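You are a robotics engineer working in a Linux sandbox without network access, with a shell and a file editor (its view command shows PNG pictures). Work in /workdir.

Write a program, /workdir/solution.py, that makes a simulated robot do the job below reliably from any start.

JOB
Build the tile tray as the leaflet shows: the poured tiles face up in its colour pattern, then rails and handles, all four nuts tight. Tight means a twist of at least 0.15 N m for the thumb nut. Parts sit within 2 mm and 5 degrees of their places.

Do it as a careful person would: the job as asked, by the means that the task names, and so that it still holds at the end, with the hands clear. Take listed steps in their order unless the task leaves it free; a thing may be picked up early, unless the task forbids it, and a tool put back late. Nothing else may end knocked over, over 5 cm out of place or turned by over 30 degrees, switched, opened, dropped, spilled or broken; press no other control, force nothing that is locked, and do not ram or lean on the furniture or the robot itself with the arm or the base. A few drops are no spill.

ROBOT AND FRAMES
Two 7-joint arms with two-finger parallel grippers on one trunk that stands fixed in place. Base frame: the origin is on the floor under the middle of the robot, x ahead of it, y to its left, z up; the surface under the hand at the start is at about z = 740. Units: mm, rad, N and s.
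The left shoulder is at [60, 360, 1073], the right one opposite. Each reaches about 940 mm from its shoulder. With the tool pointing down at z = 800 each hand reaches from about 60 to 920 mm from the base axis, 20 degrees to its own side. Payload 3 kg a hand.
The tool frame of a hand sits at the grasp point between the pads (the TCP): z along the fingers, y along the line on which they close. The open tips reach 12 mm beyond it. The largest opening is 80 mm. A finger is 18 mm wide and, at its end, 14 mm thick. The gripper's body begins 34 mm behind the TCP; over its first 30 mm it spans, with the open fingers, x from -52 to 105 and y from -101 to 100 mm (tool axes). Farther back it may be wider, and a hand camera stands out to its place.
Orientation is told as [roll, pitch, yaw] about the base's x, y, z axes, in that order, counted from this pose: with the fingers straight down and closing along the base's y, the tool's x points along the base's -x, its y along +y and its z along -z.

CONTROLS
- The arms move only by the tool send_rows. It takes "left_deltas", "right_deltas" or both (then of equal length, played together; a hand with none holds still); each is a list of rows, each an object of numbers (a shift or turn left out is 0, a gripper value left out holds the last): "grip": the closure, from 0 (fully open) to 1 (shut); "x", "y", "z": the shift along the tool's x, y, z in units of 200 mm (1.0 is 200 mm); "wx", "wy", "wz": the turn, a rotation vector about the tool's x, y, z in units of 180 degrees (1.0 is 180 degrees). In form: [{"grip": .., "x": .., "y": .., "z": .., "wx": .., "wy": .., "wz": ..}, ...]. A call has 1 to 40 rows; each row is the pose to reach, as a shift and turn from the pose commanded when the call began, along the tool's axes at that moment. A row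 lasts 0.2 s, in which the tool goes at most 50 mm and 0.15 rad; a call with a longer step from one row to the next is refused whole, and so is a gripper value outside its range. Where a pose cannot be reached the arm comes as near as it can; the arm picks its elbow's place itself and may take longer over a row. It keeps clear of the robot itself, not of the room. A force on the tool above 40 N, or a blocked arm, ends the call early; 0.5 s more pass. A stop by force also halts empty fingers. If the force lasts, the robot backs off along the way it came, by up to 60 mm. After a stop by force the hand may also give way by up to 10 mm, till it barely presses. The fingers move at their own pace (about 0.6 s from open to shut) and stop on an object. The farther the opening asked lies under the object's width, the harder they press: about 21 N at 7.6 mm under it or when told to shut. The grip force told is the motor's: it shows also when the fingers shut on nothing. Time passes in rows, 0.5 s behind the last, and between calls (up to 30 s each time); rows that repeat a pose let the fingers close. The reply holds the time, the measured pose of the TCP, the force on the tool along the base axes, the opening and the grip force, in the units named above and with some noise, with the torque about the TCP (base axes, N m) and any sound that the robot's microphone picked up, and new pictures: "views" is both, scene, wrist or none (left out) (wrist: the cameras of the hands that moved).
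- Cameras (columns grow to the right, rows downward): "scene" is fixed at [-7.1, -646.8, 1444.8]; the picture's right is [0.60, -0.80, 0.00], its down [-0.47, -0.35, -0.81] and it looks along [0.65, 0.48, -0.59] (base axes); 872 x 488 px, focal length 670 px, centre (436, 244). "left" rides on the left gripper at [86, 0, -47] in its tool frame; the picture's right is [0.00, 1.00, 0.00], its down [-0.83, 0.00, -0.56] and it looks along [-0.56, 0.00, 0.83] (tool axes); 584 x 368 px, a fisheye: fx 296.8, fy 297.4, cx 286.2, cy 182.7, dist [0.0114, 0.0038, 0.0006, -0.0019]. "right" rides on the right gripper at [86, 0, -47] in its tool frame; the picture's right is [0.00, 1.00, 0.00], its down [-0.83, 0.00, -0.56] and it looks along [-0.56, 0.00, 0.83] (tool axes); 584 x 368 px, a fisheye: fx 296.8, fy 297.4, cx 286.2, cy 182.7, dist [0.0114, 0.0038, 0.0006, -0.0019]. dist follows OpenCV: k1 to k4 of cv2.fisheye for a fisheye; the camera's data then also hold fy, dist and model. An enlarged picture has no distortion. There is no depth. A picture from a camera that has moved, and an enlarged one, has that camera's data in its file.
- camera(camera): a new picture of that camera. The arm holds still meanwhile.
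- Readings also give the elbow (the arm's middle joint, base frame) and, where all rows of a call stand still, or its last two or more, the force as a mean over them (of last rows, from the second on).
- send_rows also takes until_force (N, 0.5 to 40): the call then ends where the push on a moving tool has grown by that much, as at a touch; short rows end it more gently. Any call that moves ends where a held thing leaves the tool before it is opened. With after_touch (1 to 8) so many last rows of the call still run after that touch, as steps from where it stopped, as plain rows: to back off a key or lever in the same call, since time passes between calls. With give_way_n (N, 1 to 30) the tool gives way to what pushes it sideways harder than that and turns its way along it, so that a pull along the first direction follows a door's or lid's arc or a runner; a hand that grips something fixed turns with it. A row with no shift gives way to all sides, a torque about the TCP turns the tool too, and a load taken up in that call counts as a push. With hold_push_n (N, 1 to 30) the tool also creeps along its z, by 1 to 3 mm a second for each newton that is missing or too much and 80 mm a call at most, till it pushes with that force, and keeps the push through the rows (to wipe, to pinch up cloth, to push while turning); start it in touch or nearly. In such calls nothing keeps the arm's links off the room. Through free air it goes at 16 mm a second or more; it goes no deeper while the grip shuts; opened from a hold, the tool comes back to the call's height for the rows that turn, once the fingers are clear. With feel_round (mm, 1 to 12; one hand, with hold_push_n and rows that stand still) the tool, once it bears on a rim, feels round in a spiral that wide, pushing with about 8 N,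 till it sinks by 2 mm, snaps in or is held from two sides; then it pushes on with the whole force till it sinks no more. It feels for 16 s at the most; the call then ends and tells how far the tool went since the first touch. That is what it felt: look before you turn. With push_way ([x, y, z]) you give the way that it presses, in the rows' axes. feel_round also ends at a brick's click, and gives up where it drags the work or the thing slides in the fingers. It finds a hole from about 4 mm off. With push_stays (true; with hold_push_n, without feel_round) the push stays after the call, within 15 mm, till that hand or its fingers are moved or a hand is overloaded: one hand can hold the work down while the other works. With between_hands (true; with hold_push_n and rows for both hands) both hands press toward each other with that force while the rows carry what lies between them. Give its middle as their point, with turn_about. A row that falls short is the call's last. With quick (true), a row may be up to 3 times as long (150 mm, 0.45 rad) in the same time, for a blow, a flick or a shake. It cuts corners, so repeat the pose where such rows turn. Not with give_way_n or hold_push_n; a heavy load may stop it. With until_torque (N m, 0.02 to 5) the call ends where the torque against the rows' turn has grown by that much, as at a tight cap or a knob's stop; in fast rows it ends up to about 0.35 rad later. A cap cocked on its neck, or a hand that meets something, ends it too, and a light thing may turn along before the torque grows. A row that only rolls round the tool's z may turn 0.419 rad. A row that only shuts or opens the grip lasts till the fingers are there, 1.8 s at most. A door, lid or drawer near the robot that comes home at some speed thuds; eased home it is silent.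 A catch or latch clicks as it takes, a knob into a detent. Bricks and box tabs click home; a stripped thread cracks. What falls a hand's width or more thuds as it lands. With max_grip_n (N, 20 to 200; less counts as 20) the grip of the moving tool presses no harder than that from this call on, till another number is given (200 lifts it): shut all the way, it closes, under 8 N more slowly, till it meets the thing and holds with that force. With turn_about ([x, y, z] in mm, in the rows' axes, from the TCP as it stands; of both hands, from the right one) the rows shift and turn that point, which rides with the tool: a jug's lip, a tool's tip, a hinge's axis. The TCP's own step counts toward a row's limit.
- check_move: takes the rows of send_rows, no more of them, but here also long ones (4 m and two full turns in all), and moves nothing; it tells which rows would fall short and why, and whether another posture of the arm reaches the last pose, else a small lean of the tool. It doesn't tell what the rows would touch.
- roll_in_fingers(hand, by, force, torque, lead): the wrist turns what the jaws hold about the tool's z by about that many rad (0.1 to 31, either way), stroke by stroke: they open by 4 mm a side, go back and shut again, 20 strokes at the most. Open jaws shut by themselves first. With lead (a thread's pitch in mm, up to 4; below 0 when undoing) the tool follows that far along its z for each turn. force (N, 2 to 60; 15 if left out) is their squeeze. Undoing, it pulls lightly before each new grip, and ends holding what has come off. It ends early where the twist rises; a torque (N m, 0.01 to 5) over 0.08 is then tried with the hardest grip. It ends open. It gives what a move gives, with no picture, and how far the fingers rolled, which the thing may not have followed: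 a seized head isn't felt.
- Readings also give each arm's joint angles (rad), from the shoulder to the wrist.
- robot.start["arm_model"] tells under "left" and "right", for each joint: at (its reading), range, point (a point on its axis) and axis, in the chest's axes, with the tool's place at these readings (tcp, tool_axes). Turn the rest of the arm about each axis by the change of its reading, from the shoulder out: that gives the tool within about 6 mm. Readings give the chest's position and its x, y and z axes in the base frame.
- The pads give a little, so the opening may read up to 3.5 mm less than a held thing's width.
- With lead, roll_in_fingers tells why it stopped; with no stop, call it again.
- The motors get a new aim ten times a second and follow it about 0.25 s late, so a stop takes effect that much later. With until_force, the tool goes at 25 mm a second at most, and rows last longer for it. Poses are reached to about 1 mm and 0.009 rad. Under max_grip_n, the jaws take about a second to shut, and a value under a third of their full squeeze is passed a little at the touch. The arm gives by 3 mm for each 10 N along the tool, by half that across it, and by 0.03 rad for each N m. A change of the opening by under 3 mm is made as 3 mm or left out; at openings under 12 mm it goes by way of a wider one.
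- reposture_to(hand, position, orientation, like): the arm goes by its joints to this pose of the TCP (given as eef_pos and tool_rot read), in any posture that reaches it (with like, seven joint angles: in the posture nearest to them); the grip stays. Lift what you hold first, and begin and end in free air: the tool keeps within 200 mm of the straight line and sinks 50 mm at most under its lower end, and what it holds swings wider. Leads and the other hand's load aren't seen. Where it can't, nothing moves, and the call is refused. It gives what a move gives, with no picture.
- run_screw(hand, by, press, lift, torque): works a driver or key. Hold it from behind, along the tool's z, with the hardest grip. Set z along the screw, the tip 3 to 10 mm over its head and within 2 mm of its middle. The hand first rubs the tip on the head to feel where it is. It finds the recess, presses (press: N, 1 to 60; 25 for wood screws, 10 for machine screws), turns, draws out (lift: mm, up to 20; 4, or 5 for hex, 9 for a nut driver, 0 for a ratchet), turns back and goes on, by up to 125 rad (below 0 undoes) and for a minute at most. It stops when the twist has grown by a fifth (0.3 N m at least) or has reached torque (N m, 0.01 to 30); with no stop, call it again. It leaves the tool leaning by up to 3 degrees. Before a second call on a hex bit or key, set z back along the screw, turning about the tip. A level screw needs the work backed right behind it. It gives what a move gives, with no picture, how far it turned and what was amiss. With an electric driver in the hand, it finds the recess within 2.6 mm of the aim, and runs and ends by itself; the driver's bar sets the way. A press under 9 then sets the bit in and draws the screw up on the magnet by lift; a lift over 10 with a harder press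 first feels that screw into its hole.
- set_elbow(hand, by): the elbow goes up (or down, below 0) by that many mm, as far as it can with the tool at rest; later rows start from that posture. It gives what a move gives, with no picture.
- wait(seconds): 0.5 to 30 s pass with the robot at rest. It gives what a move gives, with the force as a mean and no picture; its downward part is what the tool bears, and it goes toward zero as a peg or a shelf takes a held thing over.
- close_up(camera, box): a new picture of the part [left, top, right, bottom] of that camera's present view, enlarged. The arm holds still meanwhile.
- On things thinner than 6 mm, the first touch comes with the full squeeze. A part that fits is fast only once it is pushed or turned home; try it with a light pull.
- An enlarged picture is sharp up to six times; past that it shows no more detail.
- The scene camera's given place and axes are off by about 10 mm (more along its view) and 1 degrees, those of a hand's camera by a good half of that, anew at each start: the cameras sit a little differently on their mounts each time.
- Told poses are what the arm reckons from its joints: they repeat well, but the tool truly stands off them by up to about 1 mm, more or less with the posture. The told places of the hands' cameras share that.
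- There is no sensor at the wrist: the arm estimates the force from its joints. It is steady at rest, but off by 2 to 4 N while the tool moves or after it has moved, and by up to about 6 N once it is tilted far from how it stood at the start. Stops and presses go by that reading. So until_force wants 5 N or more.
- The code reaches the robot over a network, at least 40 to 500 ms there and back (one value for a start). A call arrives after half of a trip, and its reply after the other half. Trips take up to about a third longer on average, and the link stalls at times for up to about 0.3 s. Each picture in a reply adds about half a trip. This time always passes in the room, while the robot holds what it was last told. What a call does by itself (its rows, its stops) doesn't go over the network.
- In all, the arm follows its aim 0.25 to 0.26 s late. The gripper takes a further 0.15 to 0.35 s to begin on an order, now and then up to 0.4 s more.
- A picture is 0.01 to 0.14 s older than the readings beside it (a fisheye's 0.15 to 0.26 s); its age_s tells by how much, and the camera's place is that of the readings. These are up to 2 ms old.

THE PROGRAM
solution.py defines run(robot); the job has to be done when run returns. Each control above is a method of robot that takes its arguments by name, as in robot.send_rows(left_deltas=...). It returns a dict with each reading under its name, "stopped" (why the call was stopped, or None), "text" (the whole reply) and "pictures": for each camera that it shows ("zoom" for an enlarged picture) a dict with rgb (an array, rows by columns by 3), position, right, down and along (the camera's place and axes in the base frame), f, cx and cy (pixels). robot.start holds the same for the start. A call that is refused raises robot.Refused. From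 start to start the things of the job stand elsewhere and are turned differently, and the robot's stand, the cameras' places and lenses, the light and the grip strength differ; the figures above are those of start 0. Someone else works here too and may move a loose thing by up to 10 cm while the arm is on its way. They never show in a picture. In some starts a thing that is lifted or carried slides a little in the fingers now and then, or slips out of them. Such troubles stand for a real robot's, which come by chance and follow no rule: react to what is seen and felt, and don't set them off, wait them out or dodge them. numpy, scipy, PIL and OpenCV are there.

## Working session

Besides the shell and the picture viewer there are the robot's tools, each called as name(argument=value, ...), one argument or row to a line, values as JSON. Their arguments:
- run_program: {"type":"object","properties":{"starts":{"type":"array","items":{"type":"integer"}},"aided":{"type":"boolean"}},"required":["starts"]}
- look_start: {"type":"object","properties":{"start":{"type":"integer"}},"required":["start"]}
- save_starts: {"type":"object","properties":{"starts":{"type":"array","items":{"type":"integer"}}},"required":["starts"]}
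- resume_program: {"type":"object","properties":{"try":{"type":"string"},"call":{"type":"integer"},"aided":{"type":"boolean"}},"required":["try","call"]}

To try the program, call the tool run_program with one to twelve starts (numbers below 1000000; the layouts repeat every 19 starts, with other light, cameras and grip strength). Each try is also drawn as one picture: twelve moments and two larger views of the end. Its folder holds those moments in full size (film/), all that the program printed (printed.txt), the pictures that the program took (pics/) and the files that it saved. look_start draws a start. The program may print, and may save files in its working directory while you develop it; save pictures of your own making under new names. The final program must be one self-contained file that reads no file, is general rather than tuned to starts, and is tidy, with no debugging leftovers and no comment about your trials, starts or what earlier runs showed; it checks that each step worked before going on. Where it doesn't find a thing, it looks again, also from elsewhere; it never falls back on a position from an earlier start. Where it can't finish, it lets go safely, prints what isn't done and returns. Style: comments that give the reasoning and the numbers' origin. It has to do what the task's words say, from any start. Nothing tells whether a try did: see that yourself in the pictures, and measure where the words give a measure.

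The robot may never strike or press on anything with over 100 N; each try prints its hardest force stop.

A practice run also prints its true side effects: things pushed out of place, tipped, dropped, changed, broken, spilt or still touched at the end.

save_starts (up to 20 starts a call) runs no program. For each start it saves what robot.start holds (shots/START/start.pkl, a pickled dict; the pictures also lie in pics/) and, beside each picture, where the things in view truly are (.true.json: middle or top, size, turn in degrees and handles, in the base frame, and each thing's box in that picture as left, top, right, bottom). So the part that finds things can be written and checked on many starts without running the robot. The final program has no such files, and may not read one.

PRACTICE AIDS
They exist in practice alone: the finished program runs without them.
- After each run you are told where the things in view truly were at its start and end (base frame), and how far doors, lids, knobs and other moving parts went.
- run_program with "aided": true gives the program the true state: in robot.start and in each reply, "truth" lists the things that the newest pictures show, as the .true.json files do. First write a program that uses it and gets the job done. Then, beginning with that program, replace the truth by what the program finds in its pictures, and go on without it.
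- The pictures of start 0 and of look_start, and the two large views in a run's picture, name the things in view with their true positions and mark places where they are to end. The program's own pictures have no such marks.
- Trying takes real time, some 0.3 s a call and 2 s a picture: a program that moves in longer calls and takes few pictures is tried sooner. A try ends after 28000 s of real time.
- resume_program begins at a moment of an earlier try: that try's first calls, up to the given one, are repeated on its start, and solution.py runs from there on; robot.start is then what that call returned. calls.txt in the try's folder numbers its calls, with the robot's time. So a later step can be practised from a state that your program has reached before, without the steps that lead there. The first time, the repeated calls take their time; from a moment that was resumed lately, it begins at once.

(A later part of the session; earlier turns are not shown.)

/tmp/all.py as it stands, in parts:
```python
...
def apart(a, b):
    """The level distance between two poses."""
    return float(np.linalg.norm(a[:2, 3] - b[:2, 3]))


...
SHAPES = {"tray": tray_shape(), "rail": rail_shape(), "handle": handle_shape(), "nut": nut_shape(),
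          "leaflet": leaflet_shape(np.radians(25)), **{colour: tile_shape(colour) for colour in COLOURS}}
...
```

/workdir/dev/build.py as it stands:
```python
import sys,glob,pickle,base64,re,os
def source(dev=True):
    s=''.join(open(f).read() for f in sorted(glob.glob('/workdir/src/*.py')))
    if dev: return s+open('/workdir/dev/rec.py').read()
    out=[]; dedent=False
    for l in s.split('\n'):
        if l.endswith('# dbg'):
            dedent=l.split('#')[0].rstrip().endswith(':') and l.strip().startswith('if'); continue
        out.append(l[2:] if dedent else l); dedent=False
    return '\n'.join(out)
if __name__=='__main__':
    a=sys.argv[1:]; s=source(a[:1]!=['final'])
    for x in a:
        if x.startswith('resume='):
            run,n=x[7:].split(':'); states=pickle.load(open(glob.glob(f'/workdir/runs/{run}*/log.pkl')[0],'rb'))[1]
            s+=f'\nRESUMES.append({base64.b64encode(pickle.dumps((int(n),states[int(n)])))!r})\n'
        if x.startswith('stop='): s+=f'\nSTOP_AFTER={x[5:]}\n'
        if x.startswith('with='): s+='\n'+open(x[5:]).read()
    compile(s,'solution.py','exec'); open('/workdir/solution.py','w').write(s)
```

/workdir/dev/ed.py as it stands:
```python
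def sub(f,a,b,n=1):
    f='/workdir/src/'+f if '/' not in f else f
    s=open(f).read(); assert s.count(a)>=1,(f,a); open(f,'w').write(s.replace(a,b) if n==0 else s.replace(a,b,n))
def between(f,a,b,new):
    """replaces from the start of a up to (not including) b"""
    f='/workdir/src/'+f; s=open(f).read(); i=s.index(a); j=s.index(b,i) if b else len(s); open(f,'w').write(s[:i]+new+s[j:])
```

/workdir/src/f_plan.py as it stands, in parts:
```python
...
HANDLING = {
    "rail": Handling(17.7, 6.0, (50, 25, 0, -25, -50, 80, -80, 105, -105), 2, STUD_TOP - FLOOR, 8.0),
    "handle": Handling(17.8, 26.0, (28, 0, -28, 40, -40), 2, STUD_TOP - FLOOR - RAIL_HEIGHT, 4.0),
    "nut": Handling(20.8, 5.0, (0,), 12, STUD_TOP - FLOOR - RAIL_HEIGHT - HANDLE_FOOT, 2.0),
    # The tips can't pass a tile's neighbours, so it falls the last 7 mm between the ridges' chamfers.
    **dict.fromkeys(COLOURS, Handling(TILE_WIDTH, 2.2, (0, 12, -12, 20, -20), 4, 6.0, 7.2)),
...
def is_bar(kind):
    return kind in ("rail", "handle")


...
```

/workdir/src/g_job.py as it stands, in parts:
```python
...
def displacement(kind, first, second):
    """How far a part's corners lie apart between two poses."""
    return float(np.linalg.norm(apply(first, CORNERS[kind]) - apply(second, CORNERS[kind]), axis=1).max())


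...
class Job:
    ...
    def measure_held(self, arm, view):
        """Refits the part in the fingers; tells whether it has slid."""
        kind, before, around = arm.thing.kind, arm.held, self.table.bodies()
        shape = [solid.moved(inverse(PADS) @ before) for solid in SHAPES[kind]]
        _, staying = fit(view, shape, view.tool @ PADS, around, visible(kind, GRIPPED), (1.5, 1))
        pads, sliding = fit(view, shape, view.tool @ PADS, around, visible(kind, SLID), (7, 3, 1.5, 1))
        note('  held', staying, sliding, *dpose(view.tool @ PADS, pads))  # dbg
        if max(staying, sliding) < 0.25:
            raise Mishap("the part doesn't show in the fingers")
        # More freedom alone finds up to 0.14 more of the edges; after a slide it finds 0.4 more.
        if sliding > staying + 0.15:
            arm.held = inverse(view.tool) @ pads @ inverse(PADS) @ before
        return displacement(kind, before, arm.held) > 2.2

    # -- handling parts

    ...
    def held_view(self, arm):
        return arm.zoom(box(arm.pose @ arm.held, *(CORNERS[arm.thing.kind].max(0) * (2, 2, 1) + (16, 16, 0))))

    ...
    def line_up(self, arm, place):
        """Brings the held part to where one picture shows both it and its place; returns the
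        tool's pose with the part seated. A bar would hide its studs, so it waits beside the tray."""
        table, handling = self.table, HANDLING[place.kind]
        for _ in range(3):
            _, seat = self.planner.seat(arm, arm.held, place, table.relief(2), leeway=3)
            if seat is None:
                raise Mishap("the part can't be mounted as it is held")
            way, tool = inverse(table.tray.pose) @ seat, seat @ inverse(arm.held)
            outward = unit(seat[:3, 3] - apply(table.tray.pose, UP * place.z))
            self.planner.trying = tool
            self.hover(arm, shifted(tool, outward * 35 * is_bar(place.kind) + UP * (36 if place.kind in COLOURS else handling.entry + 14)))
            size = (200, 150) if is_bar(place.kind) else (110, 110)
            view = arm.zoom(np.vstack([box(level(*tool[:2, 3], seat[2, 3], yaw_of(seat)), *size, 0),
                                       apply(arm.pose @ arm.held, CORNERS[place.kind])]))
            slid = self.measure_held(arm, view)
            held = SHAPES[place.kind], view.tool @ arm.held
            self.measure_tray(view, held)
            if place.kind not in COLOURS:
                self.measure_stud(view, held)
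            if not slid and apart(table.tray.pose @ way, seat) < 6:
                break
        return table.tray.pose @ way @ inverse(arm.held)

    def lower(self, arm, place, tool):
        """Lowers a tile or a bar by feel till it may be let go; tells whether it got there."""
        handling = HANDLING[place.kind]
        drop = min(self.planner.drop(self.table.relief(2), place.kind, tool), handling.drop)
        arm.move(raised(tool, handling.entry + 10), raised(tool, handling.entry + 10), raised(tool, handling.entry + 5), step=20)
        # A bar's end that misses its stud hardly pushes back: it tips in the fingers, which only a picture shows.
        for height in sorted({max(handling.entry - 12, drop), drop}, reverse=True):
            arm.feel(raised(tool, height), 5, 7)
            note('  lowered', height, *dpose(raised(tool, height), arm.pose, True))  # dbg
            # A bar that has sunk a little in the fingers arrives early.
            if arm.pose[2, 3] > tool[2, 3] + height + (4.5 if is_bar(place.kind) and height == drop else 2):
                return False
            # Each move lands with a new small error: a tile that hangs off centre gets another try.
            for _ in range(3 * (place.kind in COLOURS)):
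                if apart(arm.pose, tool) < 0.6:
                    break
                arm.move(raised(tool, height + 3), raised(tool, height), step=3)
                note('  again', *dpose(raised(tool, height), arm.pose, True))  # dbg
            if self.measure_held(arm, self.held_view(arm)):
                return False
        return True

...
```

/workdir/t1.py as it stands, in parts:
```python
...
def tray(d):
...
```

```bash
cd /workdir && cat > /tmp/e1.py <<'EOF'
from ed import *
sub('g_job.py','"""Refits the part in the fingers; tells whether it has slid."""','"""Refits the part in the fingers."""')
sub('g_job.py','''        return displacement(kind, before, arm.held) > 2.2

''','''
''')
sub('g_job.py','''            slid = self.measure_held(arm, view)
            held = SHAPES''','''            before = arm.held
            self.measure_held(arm, view)
            held = SHAPES''')
sub('g_job.py','''            if not slid and apart(table.tray.pose @ way, seat) < 6:''','''            if displacement(place.kind, before, arm.held) < 2.2 and apart(table.tray.pose @ way, seat) < 6:''')
sub('g_job.py','''        handling = HANDLING[place.kind]
        drop = min(''','''        handling, held = HANDLING[place.kind], arm.held
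        drop = min(''')
sub('g_job.py','''            if self.measure_held(arm, self.held_view(arm)):
                return False
''','''            # Over the tray a bar's ends are measured to 4 mm; one that misses its stud is left 12 mm behind.
            self.measure_held(arm, self.held_view(arm))
            if displacement(place.kind, held, arm.held) > (7 if is_bar(place.kind) else 2.2):
                return False
''')
EOF
dev/py /tmp/e1.py; python3 dev/build.py; cat src/f_plan.py
```

```text
# ----------------------------------------------------------------------------
# Choosing grips and spots
# ----------------------------------------------------------------------------

# width:    between the pads
# tips:     the fingertips' height over the part's underside
# offsets:  of a grip from the part's middle toward the camera. Only the first is used for mounting:
#           it brings a bar's nearer hole under the camera.
# symmetry: in how many yaws the part looks the same
# entry:    the underside's height over its seat where it first meets a ridge or a stud
# drop:     from how high over its seat it still falls into place
Handling = namedtuple("Handling", "width tips offsets symmetry entry drop")
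HANDLING = {
    "rail": Handling(17.7, 6.0, (50, 25, 0, -25, -50, 80, -80, 105, -105), 2, STUD_TOP - FLOOR, 8.0),
    "handle": Handling(17.8, 26.0, (28, 0, -28, 40, -40), 2, STUD_TOP - FLOOR - RAIL_HEIGHT, 4.0),
    "nut": Handling(20.8, 5.0, (0,), 12, STUD_TOP - FLOOR - RAIL_HEIGHT - HANDLE_FOOT, 2.0),
    # The tips can't pass a tile's neighbours, so it falls the last 7 mm between the ridges' chamfers.
    **dict.fromkeys(COLOURS, Handling(TILE_WIDTH, 2.2, (0, 12, -12, 20, -20), 4, 6.0, 7.2)),
}
SLACKS = (8, 5, 3)  # mm between each open finger and a part, the roomiest first

# tool: where the hand grips; pose: the part's, chosen among its symmetries to face the hand
Grip = namedtuple("Grip", "cost arm thing pose tool opening")
# The part is to end within reach of one of the takers, and off the reserved bodies' ground.
Move = namedtuple("Move", "grip takers reserved")
# The shut fingertips press on the thing's top at `tool` and slide it by `shift`.
Drag = namedtuple("Drag", "cost arm thing tool shift")


@lru_cache(maxsize=None)
def hand_points(gap):
    """The hand's underside in the tool's frame. The fingers flare from 14 to 26 mm; the body and
    the camera are drawn 3 to 5 mm oversize. At 7 mm apart, no stud slips between the points."""
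    profile = ((0, TIP), (5, TIP), (10, TIP), (14.3, TIP), (18, -8), (22, -14), (26, -20))
    fingers = [(x, side * (gap / 2 + out), z) for side in (-1, 1) for x in np.linspace(-9, 9, 5) for out, z in profile]
    body = [(x, y, -31) for x in range(-56, 113, 7) for y in range(-105, 106, 7) if x < 45 or abs(y) <= 35]
    return np.array(fingers + body)


def is_bar(kind):
    return kind in ("rail", "handle")


def symmetric(kind, pose):
    count = HANDLING[kind].symmetry if kind in HANDLING else 2
    return [pose @ level(0, 0, 0, 2 * np.pi * number / count) for number in range(count)]


@lru_cache(maxsize=None)
def grip_poses(kind, for_mounting):
    """(cost, tool pose in the part's frame) pairs. Leaning gains reach and lifts the hand's body
    off a neighbour, but such a grip only serves to move a part to a better spot."""
    handling, poses = HANDLING[kind], []
    pitches, rolls, offsets = [0.0], [0.0], handling.offsets[:1]
    if not for_mounting:
        pitches, offsets = [0.0, 0.2, -0.2, 0.36, -0.36, 0.5, -0.5, 0.65], handling.offsets
        rolls = [0.0, 0.18, -0.18, 0.33, -0.33] if is_bar(kind) else rolls
    for offset, pitch, roll in itertools.product(offsets, pitches, rolls):
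        axes = turn((0, pitch, 0)) @ turn((roll, 0, 0)) @ DOWN
        lowest = 9 * abs(np.sin(pitch)) + 28 * abs(np.sin(roll))  # a tip's corner under the tips' middle
        tips = np.array([-offset, 0, max(handling.tips, lowest + 2)])
        cost = 2 * abs(pitch) + 4 * abs(roll) + (offset / CORNERS[kind][:, 0].max()) ** 2
        poses.append((cost, frame(tips - TIP * axes[:, 2], axes)))
    if not for_mounting:  # a shallow grip, as for a tile that has fallen between the ridges
        poses.append((2.0, frame(UP * (CORNERS[kind][:, 2].max() - 2.2 + TIP), DOWN)))
    return poses


def as_held(pose, tool):
    """The part's pose in the tool's frame once the pads have centred it and turned it square."""
    found = inverse(tool) @ pose
    pitch = np.arctan2(found[0, 2], -found[2, 2])
    axes = turn((0, -pitch, 0)) @ DOWN
    return frame(found[:3, 3] * (1, 0, 1), axes)


class Planner:
    """Weighs grips and spots against reach and the room that the hand needs."""

    def __init__(self, table, arms):
        self.table, self.arms = table, arms
        self.trying = None  # the tool pose at which a hand is at work
        self.failed = []    # those at which something went wrong

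    def strain(self, arm, tool):
        """The cost of a tool pose: infinite out of reach, higher near the limits or after a failure."""
        if not arm.reaches(tool):
            return np.inf
        repeats = sum(np.abs(tool - other).max() < 8 and np.abs(tool - other)[:3, :3].max() < 0.1 for other in self.failed)
        return max(0, 1 - arm.spare_reach(tool[:3, 3], tool[:3, 2]) / 40) + max(0, arm.twist(tool) - 1.6) + repeats

    def effort(self, arm, tool):
        """The cost of going to a tool pose from where the arm is."""
        change = arm.coordinates(tool) - arm.coordinates(arm.aim)
        return self.strain(arm, tool) + np.linalg.norm(change[:3]) / 1000 + abs(change[5]) / 10

    def opening(self, relief, tool, width):
        """The roomiest opening with which the hand can come straight down to a pose, if any."""
        gaps = (round(width + 2 * slack) for slack in SLACKS)
        return next((gap for gap in gaps if relief.clearance(apply(tool, hand_points(gap))) > 0), None)

    def grips(self, thing, for_mounting, relief):
        width = HANDLING[thing.kind].width
        for pose, (cost, grip) in itertools.product(symmetric(thing.kind, thing.pose), grip_poses(thing.kind, for_mounting)):
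            tool = pose @ grip
            opening = self.opening(relief, tool, width)
            for arm in self.arms if opening else ():
                total = cost + self.strain(arm, tool) + (width + 2 * SLACKS[0] - opening) / 10
                if total < np.inf:
                    yield Grip(total, arm, thing, pose, tool, opening)

    @staticmethod
    def drop(relief, kind, tool):
        """How far over its seat a part has to be let go so that the opening fingers touch nothing."""
        return max(0.5 - relief.clearance(apply(tool, hand_points(round(HANDLING[kind].width + 8)))), 1.0)

    def seat(self, arm, held, place, relief, leeway=0.0):
        """The best of a place's symmetric poses for a part held like this, as (cost, pose)."""
        options = [(np.inf, None)]
        for pose in symmetric(place.kind, self.table.tray.pose @ place.pose):
            tool = pose @ inverse(held)
            if self.drop(relief, place.kind, tool) <= HANDLING[place.kind].drop + leeway:
                options.append((self.strain(arm, tool) + 0.1 * arm.twist(tool), pose))
        return min(options, key=lambda option: option[0])

    def mounting_grip(self, place):
        """The best grip that takes a part to this place in one go, if any."""
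        options = []
        for thing in self.table.loose:
            if thing.kind == place.kind:
                relief = self.table.relief(2, thing)
                for grip in self.grips(thing, True, relief):
                    cost, _ = self.seat(grip.arm, as_held(grip.pose, grip.tool), place, relief)
                    options.append(grip._replace(cost=grip.cost + cost + apart(grip.tool, grip.arm.aim) / 1000))
        return min((grip for grip in options if grip.cost < np.inf), key=lambda grip: grip.cost, default=None)

    def resting_poses(self, thing, takers, reserved):
        """Poses on the bare table with room for the fingers, within the takers' reach, the best first."""
        heights = Relief([*self.table.bodies(thing), *reserved], 0)
        # A hand's body passes over all that is under 45 mm high, and needs 115 mm beside the rest.
        room, headroom = (cv2.distanceTransform((heights.heights < TABLE_Z + z).astype(np.uint8), cv2.DIST_L2, 5)
                          for z in (1, 45))
        spots = np.mgrid[300:900:20, -700:700:20, :1].reshape(3, -1).T + UP * TABLE_Z
        spots = spots[np.max([arm.spare_reach(spots) for arm in takers], 0) > 25]
        half_length, half_width = CORNERS[thing.kind].max(0)[:2]
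        spine = np.linspace(-1, 1, 13)[:, None] * [half_length - half_width, 0, 0]
        options = []
        for yaw in np.arange(-6, 6) * np.pi / 6:
            points = spots[:, None] + spine @ turn((0, 0, yaw)).T
            x, y = np.moveaxis(heights.cells(points), -1, 0)
            spare = np.minimum(room[x, y], self.table.inside(points)).min(1) - 1.42 * half_width
            costs = (np.linalg.norm(spots - thing.pose[:3, 3], axis=1) / 400 + np.maximum(30 - spare, 0) / 10
                     + np.maximum(115 - headroom[x, y].min(1), 0) / 20 + 0.1 * abs(wrap(yaw - yaw_of(thing.pose))))
            options += [(cost, *spot, yaw) for cost, spot in zip(costs[spare > 8], spots[spare > 8])]
        return [level(*option[1:]) for option in sorted(options)[:1500]]

    def rest(self, arm, held, poses, relief, width):
        """The first of the poses in which an arm can set down a part held like this, if any."""
        tools = ((pose, pose @ inverse(held)) for pose in poses)
        return next((pose for pose, tool in tools if self.strain(arm, tool) < 0.8 and self.opening(relief, tool, width)), None)

    def move(self, things, takers, reserved):
        """The best way to take one of the things to a free spot, if any."""
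        grips = sorted((grip for thing in things for grip in self.grips(thing, False, self.table.relief(2, thing))),
                       key=lambda grip: grip.cost + 0.3 * (grip.arm not in takers))
        for grip in grips[:12]:
            poses = self.resting_poses(grip.thing, takers, reserved)
            if self.rest(grip.arm, as_held(grip.pose, grip.tool), poses, self.table.relief(2, grip.thing),
                         HANDLING[grip.thing.kind].width) is not None:
                return Move(grip, takers, reserved)
        return None

    def fingertip(self, thing, shift, relief):
        """The best way to slide a thing with the shut fingertips, if any. To gain reach they may lean,
        and press up to halfway from the top's middle to its nearer edge."""
        _, half_width, height = CORNERS[thing.kind].max(0)
        top, options = apply(thing.pose, UP * height), []
        for arm, lean, yaw in itertools.product(self.arms, np.arange(0, 0.95, 0.05), np.arange(24) * np.pi / 12):
            outward = unit((top - arm.shoulder) * (1, 1, 0))
            axes = turn(np.cross(outward, UP) * lean) @ turn((0, 0, yaw)) @ DOWN
            tips = np.insert(rectangle(18, 28), 2, TIP, 1) @ axes.T
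            lowest = tips[tips[:, 2] < tips[:, 2].min() + 0.3].mean(0)
            tool = frame(top - outward * half_width * min(lean, 0.5) - lowest, axes)
            cost = 2 * lean + self.strain(arm, tool)
            if cost < np.inf:
                options.append(Drag(cost + self.strain(arm, shifted(tool, shift)), arm, thing, tool, shift))
        way = np.linspace(0, 1, 9)[:, None, None] * shift
        return next((drag for drag in sorted(options, key=lambda drag: drag.cost)
                     if drag.cost < np.inf and relief.clearance(apply(drag.tool, hand_points(0)) + way) > 0), None)

    def drag(self, thing):
        """A way to slide a thing over the bare table to where it can be gripped, or at least nearer, if any."""
        relief, options = self.table.relief(2, thing), []

        def reach(pose):
            return min(max(arm.spare_reach(pose[:3, 3]) for arm in self.arms), 40)

        for angle in np.arange(16) * np.pi / 8:
            for distance in range(10, 130, 10):
                shift = distance * np.array([np.cos(angle), np.sin(angle), 0])
                goal = Thing(thing.kind, shifted(thing.pose, shift))
                if relief.clearance(goal.points) < -1.5 or self.table.inside(goal.points).min() < 10:
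                    break
                if distance % 30 == 0:
                    gain = reach(goal.pose) - reach(thing.pose)
                    cost = min((grip.cost for grip in self.grips(goal, False, relief)), default=np.inf)
                    if cost < np.inf or gain > 15:
                        options.append((min(cost, 6 - gain / 50) + distance / 150, shift))
        drags = (self.fingertip(thing, shift, relief) for _, shift in sorted(options, key=lambda option: option[0]))
        return next(filter(None, drags), None)

    def freeing_move(self, things, takers, reserved=()):
        """A move of one of the things, or else of a part that is in the way of the best grips on them,
        or else a drag, or else a move of any neighbour."""
        return (self.move(things, takers, reserved)
                or self.clearing_move(self.hindrances(things), reserved)
                or next(filter(None, map(self.drag, things)), None)
                or self.clearing_move(self.neighbours(things), reserved))

    def hindrances(self, things):
        """For each of the best grips on the things: its spot, and the loose parts that are in its way."""
        relief = self.table.relief(2, *self.table.loose)
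        grips = [grip for thing in things for grip in self.grips(thing, False, relief)]
        for grip in sorted(grips, key=lambda grip: grip.cost)[:6]:
            hand = apply(grip.tool, hand_points(round(HANDLING[grip.thing.kind].width + 2 * SLACKS[-1])))
            yield grip.tool, [other for other in self.table.loose
                              if other is not grip.thing and Relief([other.body], 2).clearance(hand) <= 0]

    def neighbours(self, things):
        for thing in things:
            yield thing.pose, [other for other in self.table.loose if other is not thing
                               and np.linalg.norm(other.points - thing.pose[:3, 3], axis=1).min() < 130]

    def clearing_move(self, cases, reserved):
        """A move that takes one of some parts away from a spot, for the first of the cases that has one."""
        for spot, parts in cases:
            ground = [prism(circle(280), 0, 5, "robot")], level(*spot[:2, 3], TABLE_Z)
            if move := self.move(parts, self.arms, [*reserved, ground]):
                return move
        return None

    def takers(self, place):
        """The arms that reach a place."""
        return [arm for arm in self.arms if arm.spare_reach(apply(self.table.tray.pose, place[1:4])) > 10]

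    def leaflet_distance(self, points):
        local = apply(inverse(self.table.leaflet.pose), points)[..., :2]
        return np.linalg.norm(np.maximum(np.abs(local - (0, 97)) - (210, 97), 0), axis=-1)

    def workable(self, places):
        """Whether some arm reaches each of the places, with room to turn the hand beside the leaflet:
        it sweeps 115 mm, and at its height the sheet has leant back by 30 mm."""
        points = apply(self.table.tray.pose, [place[1:4] for place in places])
        return all(self.takers(place) for place in places) and self.leaflet_distance(points).min() > 92

    def tray_grips(self):
        """Grips for sliding the tray: on an end rail, or on the handle over it."""
        relief, tray = self.table.relief(0), self.table.tray
        for end, along, yaw, pitch in itertools.product((-1, 1), (0, 35, -35), (0.5, -0.5), (0, 0.2, -0.2, 0.36, -0.36)):
            top = relief.under(apply(tray.pose, (end * STUD_X, along, 0))) - TABLE_Z
            pose = tray.pose @ level(end * STUD_X, along, 0, yaw * np.pi)
            axes = turn((0, pitch, 0)) @ DOWN
            tool = pose @ frame(UP * (top - 7 + 9 * abs(np.sin(pitch))) - TIP * axes[:, 2], axes)
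            opening = self.opening(relief, tool, 19)
            for arm in self.arms if opening else ():
                cost = self.strain(arm, tool) + 2 * abs(pitch) + abs(along) / 100
                if cost < np.inf:
                    yield Grip(cost, arm, tray, tray.pose, tool, opening)

    def tray_move(self, places):
        """Where to slide the tray so that these places can be worked: (grip, goal, parts in the way)."""
        table, tray = self.table, self.table.tray.pose
        goals = np.array([level(x, y, TABLE_Z, yaw_of(tray) + change) for x in range(440, 800, 12)
                          for y in range(-200, 201, 20) for change in np.linspace(-0.4, 0.4, 5)])

        def carried(points):
            return np.einsum("gij,pj->gpi", goals[:, :3, :3], points) + goals[:, None, :3, 3]

        points = carried([place[1:4] for place in places])
        reached = np.array([arm.spare_reach(points) > 25 for arm in self.arms])
        # A place costs a change of hands unless an arm that reaches it also reaches parts of its kind.
        shares = np.array([[np.mean([arm.spare_reach(thing.pose[:3, 3]) > 0 for thing in table.loose
                                     if thing.kind == place.kind] or [0]) for place in places] for arm in self.arms])
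        costs = (1 - (reached * shares[:, None]).max(0)).sum(1) + np.linalg.norm(goals[:, :3, 3] - tray[:3, 3], axis=1) / 100
        costs += np.abs(wrap(np.arctan2(goals[:, 1, 0], goals[:, 0, 0]) - yaw_of(tray)))
        good = (reached.any(0).all(1) & (self.leaflet_distance(points).min(1) > 108)
                & (table.inside(carried(CORNERS["tray"][:4])).min(1) > 15))
        options = []
        for cost, goal in sorted(zip(costs[good], goals[good]), key=lambda option: option[0])[:400]:
            in_the_way = [thing for thing in table.loose if swept(tray, goal, thing.points)]
            options.append((cost + 1.5 * len(in_the_way), goal, in_the_way))
        grips = sorted(self.tray_grips(), key=lambda grip: grip.cost)
        for _, goal, in_the_way in sorted(options, key=lambda option: option[0]):
            for grip in grips:
                if self.strain(grip.arm, goal @ inverse(tray) @ grip.tool) < 0.8:
                    return grip, goal, in_the_way
        raise Unfinished("there is no spot for the tray within reach")


def between(start, goal, count=5):
    """Level poses from one to the other."""
    change = wrap(yaw_of(goal) - yaw_of(start))
    return [level(*(start + (goal - start) * share)[:3, 3], yaw_of(start) + change * share)
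            for share in np.linspace(0, 1, count)]


def swept(start, goal, points):
    """Whether the sliding tray would come within 18 mm of these points (and nearer than it is now)."""
    gaps = [(np.abs(apply(inverse(pose), points)[:, :2]) - CORNERS["tray"].max(0)[:2]).max(1).min()
            for pose in between(start, goal)]
    return min(gaps) < min(18, gaps[0] - 2)
```

run_program(
  starts=[306,307,308,309,310,311,312,313],
)

```text
start 306: the program ran to its end; ended at 1838 s after 583 calls; force stops 0; side effects: none; picture: runs/028_start306/film.png
truly, at the start (base frame, mm): tray base middle [703.0, -40.0, 760.0], turned -91.0 degrees; poured tile middle [887.0, 284.0, 744.0], turned 128.0 degrees; poured tile middle [719.0, 400.0, 744.0], turned 64.0 degrees; poured tile middle [756.0, 499.0, 744.0], turned -53.0 degrees; poured tile middle [597.0, 393.0, 744.0], turned 144.0 degrees; poured tile middle [669.0, 161.0, 744.0], turned -157.0 degrees; poured tile middle [570.0, 278.0, 744.0], turned 101.0 degrees; poured tile middle [878.0, -88.0, 744.0], turned 31.0 degrees; poured tile middle [648.0, 295.0, 744.0], turned -154.0 degrees; poured tile middle [881.0, 373.0, 744.0], turned 96.0 degrees; poured tile middle [754.0, 287.0, 744.0], turned 164.0 degrees; poured tile middle [632.0, 539.0, 744.0], turned 52.0 degrees; poured tile middle [871.0, 203.0, 744.0], turned 159.0 degrees; side rail middle [725.0, -200.0, 748.0], turned 0.0 degrees; tray handle middle [683.0, -313.0, 758.0], turned -91.0 degrees; side rail middle [761.0, -252.0, 748.0], turned 2.0 degrees
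truly, at the end (base frame, mm): tray base middle [659.0, -22.0, 760.0], turned -92.0 degrees; poured tile middle [714.0, 55.0, 756.0], turned 88.0 degrees; poured tile middle [661.0, 57.0, 756.0], turned 88.0 degrees; poured tile middle [660.0, 4.0, 756.0], turned 178.0 degrees; poured tile middle [608.0, 59.0, 756.0], turned 178.0 degrees; poured tile middle [605.0, -47.0, 756.0], turned 178.0 degrees; poured tile middle [606.0, 6.0, 756.0], turned -2.0 degrees; poured tile middle [711.0, -51.0, 756.0], turned -2.0 degrees; poured tile middle [656.0, -102.0, 756.0], turned 88.0 degrees; poured tile middle [709.0, -104.0, 756.0], turned 88.0 degrees; poured tile middle [658.0, -49.0, 756.0], turned 178.0 degrees; poured tile middle [713.0, 2.0, 756.0], turned -92.0 degrees; poured tile middle [603.0, -100.0, 756.0], turned 88.0 degrees; side rail middle [752.0, -26.0, 760.0], turned 88.0 degrees; tray handle middle [655.0, -142.0, 786.0], turned -92.0 degrees; side rail middle [566.0, -19.0, 760.0], turned 88.0 degrees
mishap at 9 teal the fingertips didn't meet the part's top

start 307: the program ran to its end; ended at 1888 s after 502 calls; force stops 0; side effects: none; picture: runs/028_start307/film.png
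truly, at the start (base frame, mm): tray base middle [695.0, -47.0, 760.0], turned -53.0 degrees; poured tile middle [863.0, 169.0, 744.0], turned -83.0 degrees; poured tile middle [674.0, 394.0, 744.0], turned -78.0 degrees; poured tile middle [582.0, 332.0, 744.0], turned 136.0 degrees; poured tile middle [753.0, 235.0, 744.0], turned 154.0 degrees; poured tile middle [574.0, 542.0, 744.0], turned -65.0 degrees; poured tile middle [583.0, 203.0, 744.0], turned 171.0 degrees; poured tile middle [679.0, 177.0, 744.0], turned 175.0 degrees; poured tile middle [671.0, 284.0, 744.0], turned -79.0 degrees; poured tile middle [503.0, 209.0, 744.0], turned -48.0 degrees; poured tile middle [891.0, 383.0, 744.0], turned 166.0 degrees; poured tile middle [677.0, 522.0, 744.0], turned -115.0 degrees; poured tile middle [844.0, 255.0, 744.0], turned -178.0 degrees; side rail middle [507.0, -200.0, 748.0], turned -92.0 degrees; tray handle middle [675.0, -309.0, 758.0], turned -80.0 degrees; side rail middle [683.0, -249.0, 748.0], turned 2.0 degrees
truly, at the end (base frame, mm): tray base middle [644.0, -42.0, 760.0], turned -76.0 degrees; poured tile middle [677.0, 49.0, 756.0], turned -76.0 degrees; poured tile middle [663.0, -118.0, 756.0], turned -166.0 degrees; poured tile middle [638.0, -15.0, 756.0], turned -166.0 degrees; poured tile middle [714.0, -106.0, 756.0], turned -166.0 degrees; poured tile middle [690.0, -3.0, 756.0], turned -166.0 degrees; poured tile middle [650.0, -67.0, 756.0], turned -166.0 degrees; poured tile middle [586.0, -28.0, 756.0], turned -166.0 degrees; poured tile middle [599.0, -79.0, 756.0], turned -166.0 degrees; poured tile middle [574.0, 24.0, 756.0], turned 14.0 degrees; poured tile middle [702.0, -54.0, 756.0], turned 104.0 degrees;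 poured tile middle [625.0, 36.0, 756.0], turned -76.0 degrees; poured tile middle [611.0, -131.0, 756.0], turned 104.0 degrees; side rail middle [554.0, -64.0, 760.0], turned -76.0 degrees; tray handle middle [671.0, -158.0, 786.0], turned -77.0 degrees; side rail middle [734.0, -19.0, 760.0], turned 103.0 degrees

start 308: the program ran to its end; ended at 1805 s after 556 calls; force stops 0; side effects: none; picture: runs/028_start308/film.png
truly, at the start (base frame, mm): tray base middle [695.0, 80.0, 760.0], turned -90.0 degrees; poured tile middle [872.0, 422.0, 744.0], turned -165.0 degrees; poured tile middle [567.0, 308.0, 744.0], turned -82.0 degrees; poured tile middle [662.0, 399.0, 744.0], turned -41.0 degrees; poured tile middle [807.0, 523.0, 744.0], turned -1.0 degrees; poured tile middle [520.0, 68.0, 744.0], turned -69.0 degrees; poured tile middle [767.0, 256.0, 744.0], turned 83.0 degrees; poured tile middle [540.0, 156.0, 744.0], turned 75.0 degrees; poured tile middle [533.0, 408.0, 744.0], turned 83.0 degrees; poured tile middle [798.0, 337.0, 744.0], turned -170.0 degrees; poured tile middle [593.0, 555.0, 744.0], turned 65.0 degrees; poured tile middle [649.0, 302.0, 744.0], turned 98.0 degrees; poured tile middle [746.0, 415.0, 744.0], turned 79.0 degrees; side rail middle [874.0, 131.0, 748.0], turned 84.0 degrees; tray handle middle [695.0, -455.0, 758.0], turned -51.0 degrees; side rail middle [623.0, -132.0, 748.0], turned 2.0 degrees
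truly, at the end (base frame, mm): tray base middle [679.0, 79.0, 760.0], turned -101.0 degrees; poured tile middle [746.0, 147.0, 756.0], turned 79.0 degrees; poured tile middle [694.0, 157.0, 756.0], turned 169.0 degrees; poured tile middle [684.0, 106.0, 756.0], turned 169.0 degrees; poured tile middle [715.0, -9.0, 756.0], turned -101.0 degrees; poured tile middle [621.0, 64.0, 756.0], turned -11.0 degrees; poured tile middle [673.0, 53.0, 756.0], turned 79.0 degrees; poured tile middle [632.0, 116.0, 756.0], turned 79.0 degrees; poured tile middle [736.0, 95.0, 756.0], turned 79.0 degrees; poured tile middle [642.0, 168.0, 756.0], turned 79.0 degrees; poured tile middle [725.0, 43.0, 756.0], turned 79.0 degrees; poured tile middle [663.0, 1.0, 756.0], turned -11.0 degrees; poured tile middle [611.0, 12.0, 756.0], turned 79.0 degrees; side rail middle [770.0, 61.0, 760.0], turned 78.0 degrees; tray handle middle [655.0, -37.0, 786.0], turned -102.0 degrees; side rail middle [588.0, 98.0, 760.0], turned -101.0 degrees

start 309: the program ran to its end; ended at 1657 s after 523 calls; force stops 0; side effects: none; picture: runs/028_start309/film.png
truly, at the start (base frame, mm): tray base middle [691.0, 48.0, 760.0], turned 171.0 degrees; poured tile middle [841.0, 292.0, 744.0], turned 100.0 degrees; poured tile middle [870.0, 493.0, 744.0], turned -62.0 degrees; poured tile middle [522.0, 295.0, 744.0], turned 17.0 degrees; poured tile middle [507.0, 508.0, 744.0], turned -120.0 degrees; poured tile middle [713.0, 304.0, 744.0], turned -117.0 degrees; poured tile middle [634.0, 313.0, 744.0], turned 9.0 degrees; poured tile middle [727.0, 218.0, 744.0], turned -160.0 degrees; poured tile middle [782.0, 511.0, 744.0], turned -172.0 degrees; poured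 tile middle [723.0, 406.0, 744.0], turned 166.0 degrees; poured tile middle [653.0, 605.0, 744.0], turned -102.0 degrees; poured tile middle [643.0, 426.0, 744.0], turned -178.0 degrees; poured tile middle [539.0, 415.0, 744.0], turned -174.0 degrees; side rail middle [617.0, -105.0, 748.0], turned -3.0 degrees; tray handle middle [870.0, -340.0, 758.0], turned 175.0 degrees; side rail middle [675.0, -152.0, 748.0], turned 0.0 degrees
truly, at the end (base frame, mm): tray base middle [632.0, 39.0, 760.0], turned 172.0 degrees; poured tile middle [561.0, 102.0, 756.0], turned 172.0 degrees; poured tile middle [613.0, 95.0, 756.0], turned 172.0 degrees; poured tile middle [606.0, 43.0, 756.0], turned -98.0 degrees; poured tile middle [718.0, 80.0, 756.0], turned 172.0 degrees; poured tile middle [651.0, -18.0, 756.0], turned -98.0 degrees; poured tile middle [658.0, 35.0, 756.0], turned -98.0 degrees; poured tile middle [598.0, -10.0, 756.0], turned 82.0 degrees; poured tile middle [553.0, 50.0, 756.0], turned 172.0 degrees; poured tile middle [546.0, -3.0, 756.0], turned -98.0 degrees; poured tile middle [666.0, 87.0, 756.0], turned -98.0 degrees; poured tile middle [711.0, 27.0, 756.0], turned 172.0 degrees; poured tile middle [703.0, -25.0, 756.0], turned 172.0 degrees; side rail middle [619.0, -53.0, 760.0], turned -8.0 degrees; tray handle middle [514.0, 56.0, 786.0], turned 172.0 degrees; side rail middle [645.0, 130.0, 760.0], turned 172.0 degrees
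mishap at 15 handle the part doesn't show in the fingers

start 310: the program ran to its end; ended at 1811 s after 522 calls; force stops 0; side effects: none; picture: runs/028_start310/film.png
truly, at the start (base frame, mm): tray base middle [789.0, 19.0, 760.0], turned -84.0 degrees; poured tile middle [819.0, 474.0, 744.0], turned -98.0 degrees; poured tile middle [821.0, 231.0, 744.0], turned -124.0 degrees; poured tile middle [723.0, 233.0, 744.0], turned 49.0 degrees; poured tile middle [807.0, 347.0, 744.0], turned -9.0 degrees; poured tile middle [663.0, 318.0, 744.0], turned -172.0 degrees; poured tile middle [567.0, 319.0, 744.0], turned 166.0 degrees; poured tile middle [578.0, 161.0, 744.0], turned -34.0 degrees; poured tile middle [742.0, 562.0, 744.0], turned -89.0 degrees; poured tile middle [576.0, 536.0, 744.0], turned -107.0 degrees; poured tile middle [591.0, 454.0, 744.0], turned -179.0 degrees; poured tile middle [733.0, 406.0, 744.0], turned 105.0 degrees; poured tile middle [885.0, 368.0, 744.0], turned -155.0 degrees; side rail middle [781.0, -179.0, 748.0], turned 15.0 degrees; tray handle middle [684.0, -503.0, 758.0], turned 94.0 degrees; side rail middle [574.0, -35.0, 748.0], turned -103.0 degrees
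truly, at the end (base frame, mm): tray base middle [663.0, -18.0, 760.0], turned -82.0 degrees; poured tile middle [622.0, -105.0, 756.0], turned -82.0 degrees; poured tile middle [712.0, 15.0, 756.0], turned -82.0 degrees; poured tile middle [667.0, -45.0, 756.0], turned 98.0 degrees; poured tile middle [600.0, 53.0, 756.0], turned 8.0 degrees; poured tile middle [614.0, -52.0, 756.0], turned 98.0 degrees; poured tile middle [660.0, 8.0, 756.0], turned -172.0 degrees; poured tile middle [607.0, 0.0, 756.0], turned 8.0 degrees; poured tile middle [652.0, 60.0, 756.0], turned -172.0 degrees; poured tile middle [727.0, -90.0, 756.0], turned -82.0 degrees; poured tile middle [720.0, -37.0, 756.0], turned 98.0 degrees; poured tile middle [674.0, -97.0, 756.0], turned 8.0 degrees; poured tile middle [705.0, 68.0, 756.0], turned 98.0 degrees; side rail middle [755.0, -6.0, 760.0], turned 98.0 degrees; tray handle middle [646.0, 100.0, 786.0], turned 98.0 degrees; side rail middle [570.0, -32.0, 760.0], turned -82.0 degrees

start 311: the program ran to its end; ended at 1907 s after 523 calls; force stops 0; side effects: none; picture: runs/028_start311/film.png
truly, at the start (base frame, mm): tray base middle [725.0, 16.0, 760.0], turned -83.0 degrees; poured tile middle [585.0, 506.0, 744.0], turned -41.0 degrees; poured tile middle [623.0, 309.0, 744.0], turned 24.0 degrees; poured tile middle [551.0, 404.0, 744.0], turned -84.0 degrees; poured tile middle [790.0, 469.0, 744.0], turned -145.0 degrees; poured tile middle [618.0, 204.0, 744.0], turned -63.0 degrees; poured tile middle [523.0, 144.0, 744.0], turned 129.0 degrees; poured tile middle [836.0, 244.0, 744.0], turned 46.0 degrees; poured tile middle [534.0, 288.0, 744.0], turned 9.0 degrees; poured tile middle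 [923.0, 332.0, 744.0], turned -78.0 degrees; poured tile middle [710.0, 248.0, 744.0], turned 53.0 degrees; poured tile middle [695.0, 424.0, 744.0], turned -80.0 degrees; poured tile middle [540.0, -25.0, 744.0], turned -120.0 degrees; side rail middle [675.0, -150.0, 748.0], turned 0.0 degrees; tray handle middle [876.0, -293.0, 758.0], turned -122.0 degrees; side rail middle [641.0, -206.0, 748.0], turned 9.0 degrees
truly, at the end (base frame, mm): tray base middle [612.0, -41.0, 760.0], turned -85.0 degrees; poured tile middle [566.0, -125.0, 756.0], turned -175.0 degrees; poured tile middle [605.0, 39.0, 756.0], turned -85.0 degrees; poured tile middle [610.0, -14.0, 756.0], turned -175.0 degrees; poured tile middle [552.0, 34.0, 756.0], turned 95.0 degrees; poured tile middle [561.0, -72.0, 756.0], turned -175.0 degrees; poured tile middle [557.0, -19.0, 756.0], turned -175.0 degrees; poured tile middle [667.0, -62.0, 756.0], turned 95.0 degrees; poured tile middle [619.0, -120.0, 756.0], turned -85.0 degrees; poured tile middle [672.0, -115.0, 756.0], turned -175.0 degrees; poured tile middle [614.0, -67.0, 756.0], turned 95.0 degrees; poured tile middle [663.0, -10.0, 756.0], turned -175.0 degrees; poured tile middle [658.0, 43.0, 756.0], turned -85.0 degrees; side rail middle [705.0, -32.0, 760.0], turned 95.0 degrees; tray handle middle [601.0, 78.0, 786.0], turned -85.0 degrees; side rail middle [519.0, -49.0, 760.0], turned 95.0 degrees

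start 312: the program ran to its end; ended at 784 s after 532 calls; force stops 1, the hardest at 40 N; side effects: none; picture: runs/028_start312/film.png
truly, at the start (base frame, mm): tray base middle [683.0, 53.0, 760.0], turned -81.0 degrees; poured tile middle [532.0, 559.0, 744.0], turned -33.0 degrees; poured tile middle [811.0, 394.0, 744.0], turned -44.0 degrees; poured tile middle [621.0, 441.0, 744.0], turned 70.0 degrees; poured tile middle [536.0, 370.0, 744.0], turned -134.0 degrees; poured tile middle [619.0, 554.0, 744.0], turned 115.0 degrees; poured tile middle [500.0, -27.0, 744.0], turned 94.0 degrees; poured tile middle [577.0, 277.0, 744.0], turned 171.0 degrees; poured tile middle [529.0, 460.0, 744.0], turned -160.0 degrees; poured tile middle [698.0, 436.0, 744.0], turned -72.0 degrees; poured tile middle [469.0, 231.0, 744.0], turned -99.0 degrees; poured tile middle [445.0, 442.0, 744.0], turned -64.0 degrees; poured tile middle [734.0, 317.0, 744.0], turned -8.0 degrees; side rail middle [590.0, -441.0, 748.0], turned 11.0 degrees; tray handle middle [547.0, -185.0, 758.0], turned -88.0 degrees; side rail middle [566.0, -132.0, 748.0], turned 180.0 degrees
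truly, at the end (base frame, mm): tray base middle [616.0, 42.0, 760.0], turned -84.0 degrees; poured tile middle [570.0, -43.0, 756.0], turned -174.0 degrees; poured tile middle [565.0, 10.0, 756.0], turned -84.0 degrees; poured tile middle [671.0, 20.0, 756.0], turned 96.0 degrees; poured tile middle [555.0, 116.0, 756.0], turned 96.0 degrees; poured tile middle [623.0, -38.0, 756.0], turned 6.0 degrees; poured tile middle [618.0, 15.0, 756.0], turned 6.0 degrees; poured tile middle [613.0, 68.0, 756.0], turned -174.0 degrees; poured tile middle [608.0, 121.0, 756.0], turned 96.0 degrees; poured tile middle [676.0, -32.0, 756.0], turned -174.0 degrees; poured tile middle [560.0, 63.0, 756.0], turned -84.0 degrees; poured tile middle [666.0, 73.0, 756.0], turned -84.0 degrees; poured tile middle [661.0, 126.0, 756.0], turned 5.0 degrees; side rail middle [587.0, -458.0, 749.0], turned 10.0 degrees; tray handle middle [547.0, -185.0, 758.0], turned -88.0 degrees; side rail middle [523.0, 32.0, 760.0], turned 96.0 degrees
mishap at 4 magenta stopped in row 4 (left hand): the held thing left the tool; the comman
mishap at 12 rail stopped in row 4 (right hand): the held thing left the tool; the comma
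mishap at 13 rail the part doesn't show clearly from close by
mishap at 13 rail the part doesn't show clearly from close by
mishap at 13 rail the part doesn't show clearly from close by
mishap at 13 rail the part doesn't show clearly from close by
mishap at 13 rail the part doesn't show clearly from close by
mishap at 13 rail the part doesn't show clearly from close by
mishap at 13 rail the part doesn't show clearly from close by
mishap at 13 rail the part doesn't show clearly from close by
mishap at 13 rail the part doesn't show clearly from close by
Not finished, since the part doesn't show clearly from close by. Still to be mounted: {'rail': 1, 'handle': 2, 'nut': 4}

start 313: the program ran to its end; ended at 1965 s after 554 calls; force stops 0; side effects: none; picture: runs/028_start313/film.png
truly, at the start (base frame, mm): tray base middle [645.0, -110.0, 760.0], turned -10.0 degrees; poured tile middle [619.0, 447.0, 744.0], turned 80.0 degrees; poured tile middle [671.0, 332.0, 744.0], turned -153.0 degrees; poured tile middle [525.0, 268.0, 744.0], turned 88.0 degrees; poured tile middle [589.0, 154.0, 744.0], turned -142.0 degrees; poured tile middle [475.0, 90.0, 744.0], turned -146.0 degrees; poured tile middle [739.0, 450.0, 744.0], turned 63.0 degrees; poured tile middle [696.0, 171.0, 744.0], turned 86.0 degrees; poured tile middle [537.0, 436.0, 744.0], turned -148.0 degrees; poured tile middle [483.0, 174.0, 744.0], turned -132.0 degrees; poured tile middle [671.0, 241.0, 744.0], turned 86.0 degrees; poured tile middle [586.0, 347.0, 744.0], turned 167.0 degrees; poured tile middle [805.0, 360.0, 744.0], turned 105.0 degrees; side rail middle [458.0, -109.0, 748.0], turned -91.0 degrees; tray handle middle [784.0, -361.0, 758.0], turned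 -89.0 degrees; side rail middle [754.0, -301.0, 748.0], turned 9.0 degrees
truly, at the end (base frame, mm): tray base middle [568.0, -80.0, 760.0], turned 1.0 degrees; poured tile middle [648.0, -131.0, 756.0], turned -179.0 degrees; poured tile middle [488.0, -81.0, 756.0], turned 1.0 degrees; poured tile middle [542.0, -80.0, 756.0], turned 1.0 degrees; poured tile middle [489.0, -133.0, 756.0], turned -179.0 degrees; poured tile middle [595.0, -132.0, 756.0], turned -89.0 degrees; poured tile middle [594.0, -26.0, 756.0], turned 91.0 degrees; poured tile middle [542.0, -133.0, 756.0], turned 91.0 degrees; poured tile middle [541.0, -27.0, 756.0], turned 91.0 degrees; poured tile middle [646.0, -25.0, 756.0], turned 1.0 degrees; poured tile middle [594.0, -79.0, 756.0], turned 91.0 degrees; poured tile middle [647.0, -78.0, 756.0], turned -89.0 degrees; poured tile middle [488.0, -28.0, 756.0], turned 91.0 degrees; side rail middle [569.0, -173.0, 760.0], turned -179.0 degrees; tray handle middle [449.0, -81.0, 786.0], turned 0.0 degrees; side rail middle [566.0, 14.0, 760.0], turned 1.0 degrees
mishap at 0 orange the fingers met something on their way down
mishap at 17 nut the part won't go into its place
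```

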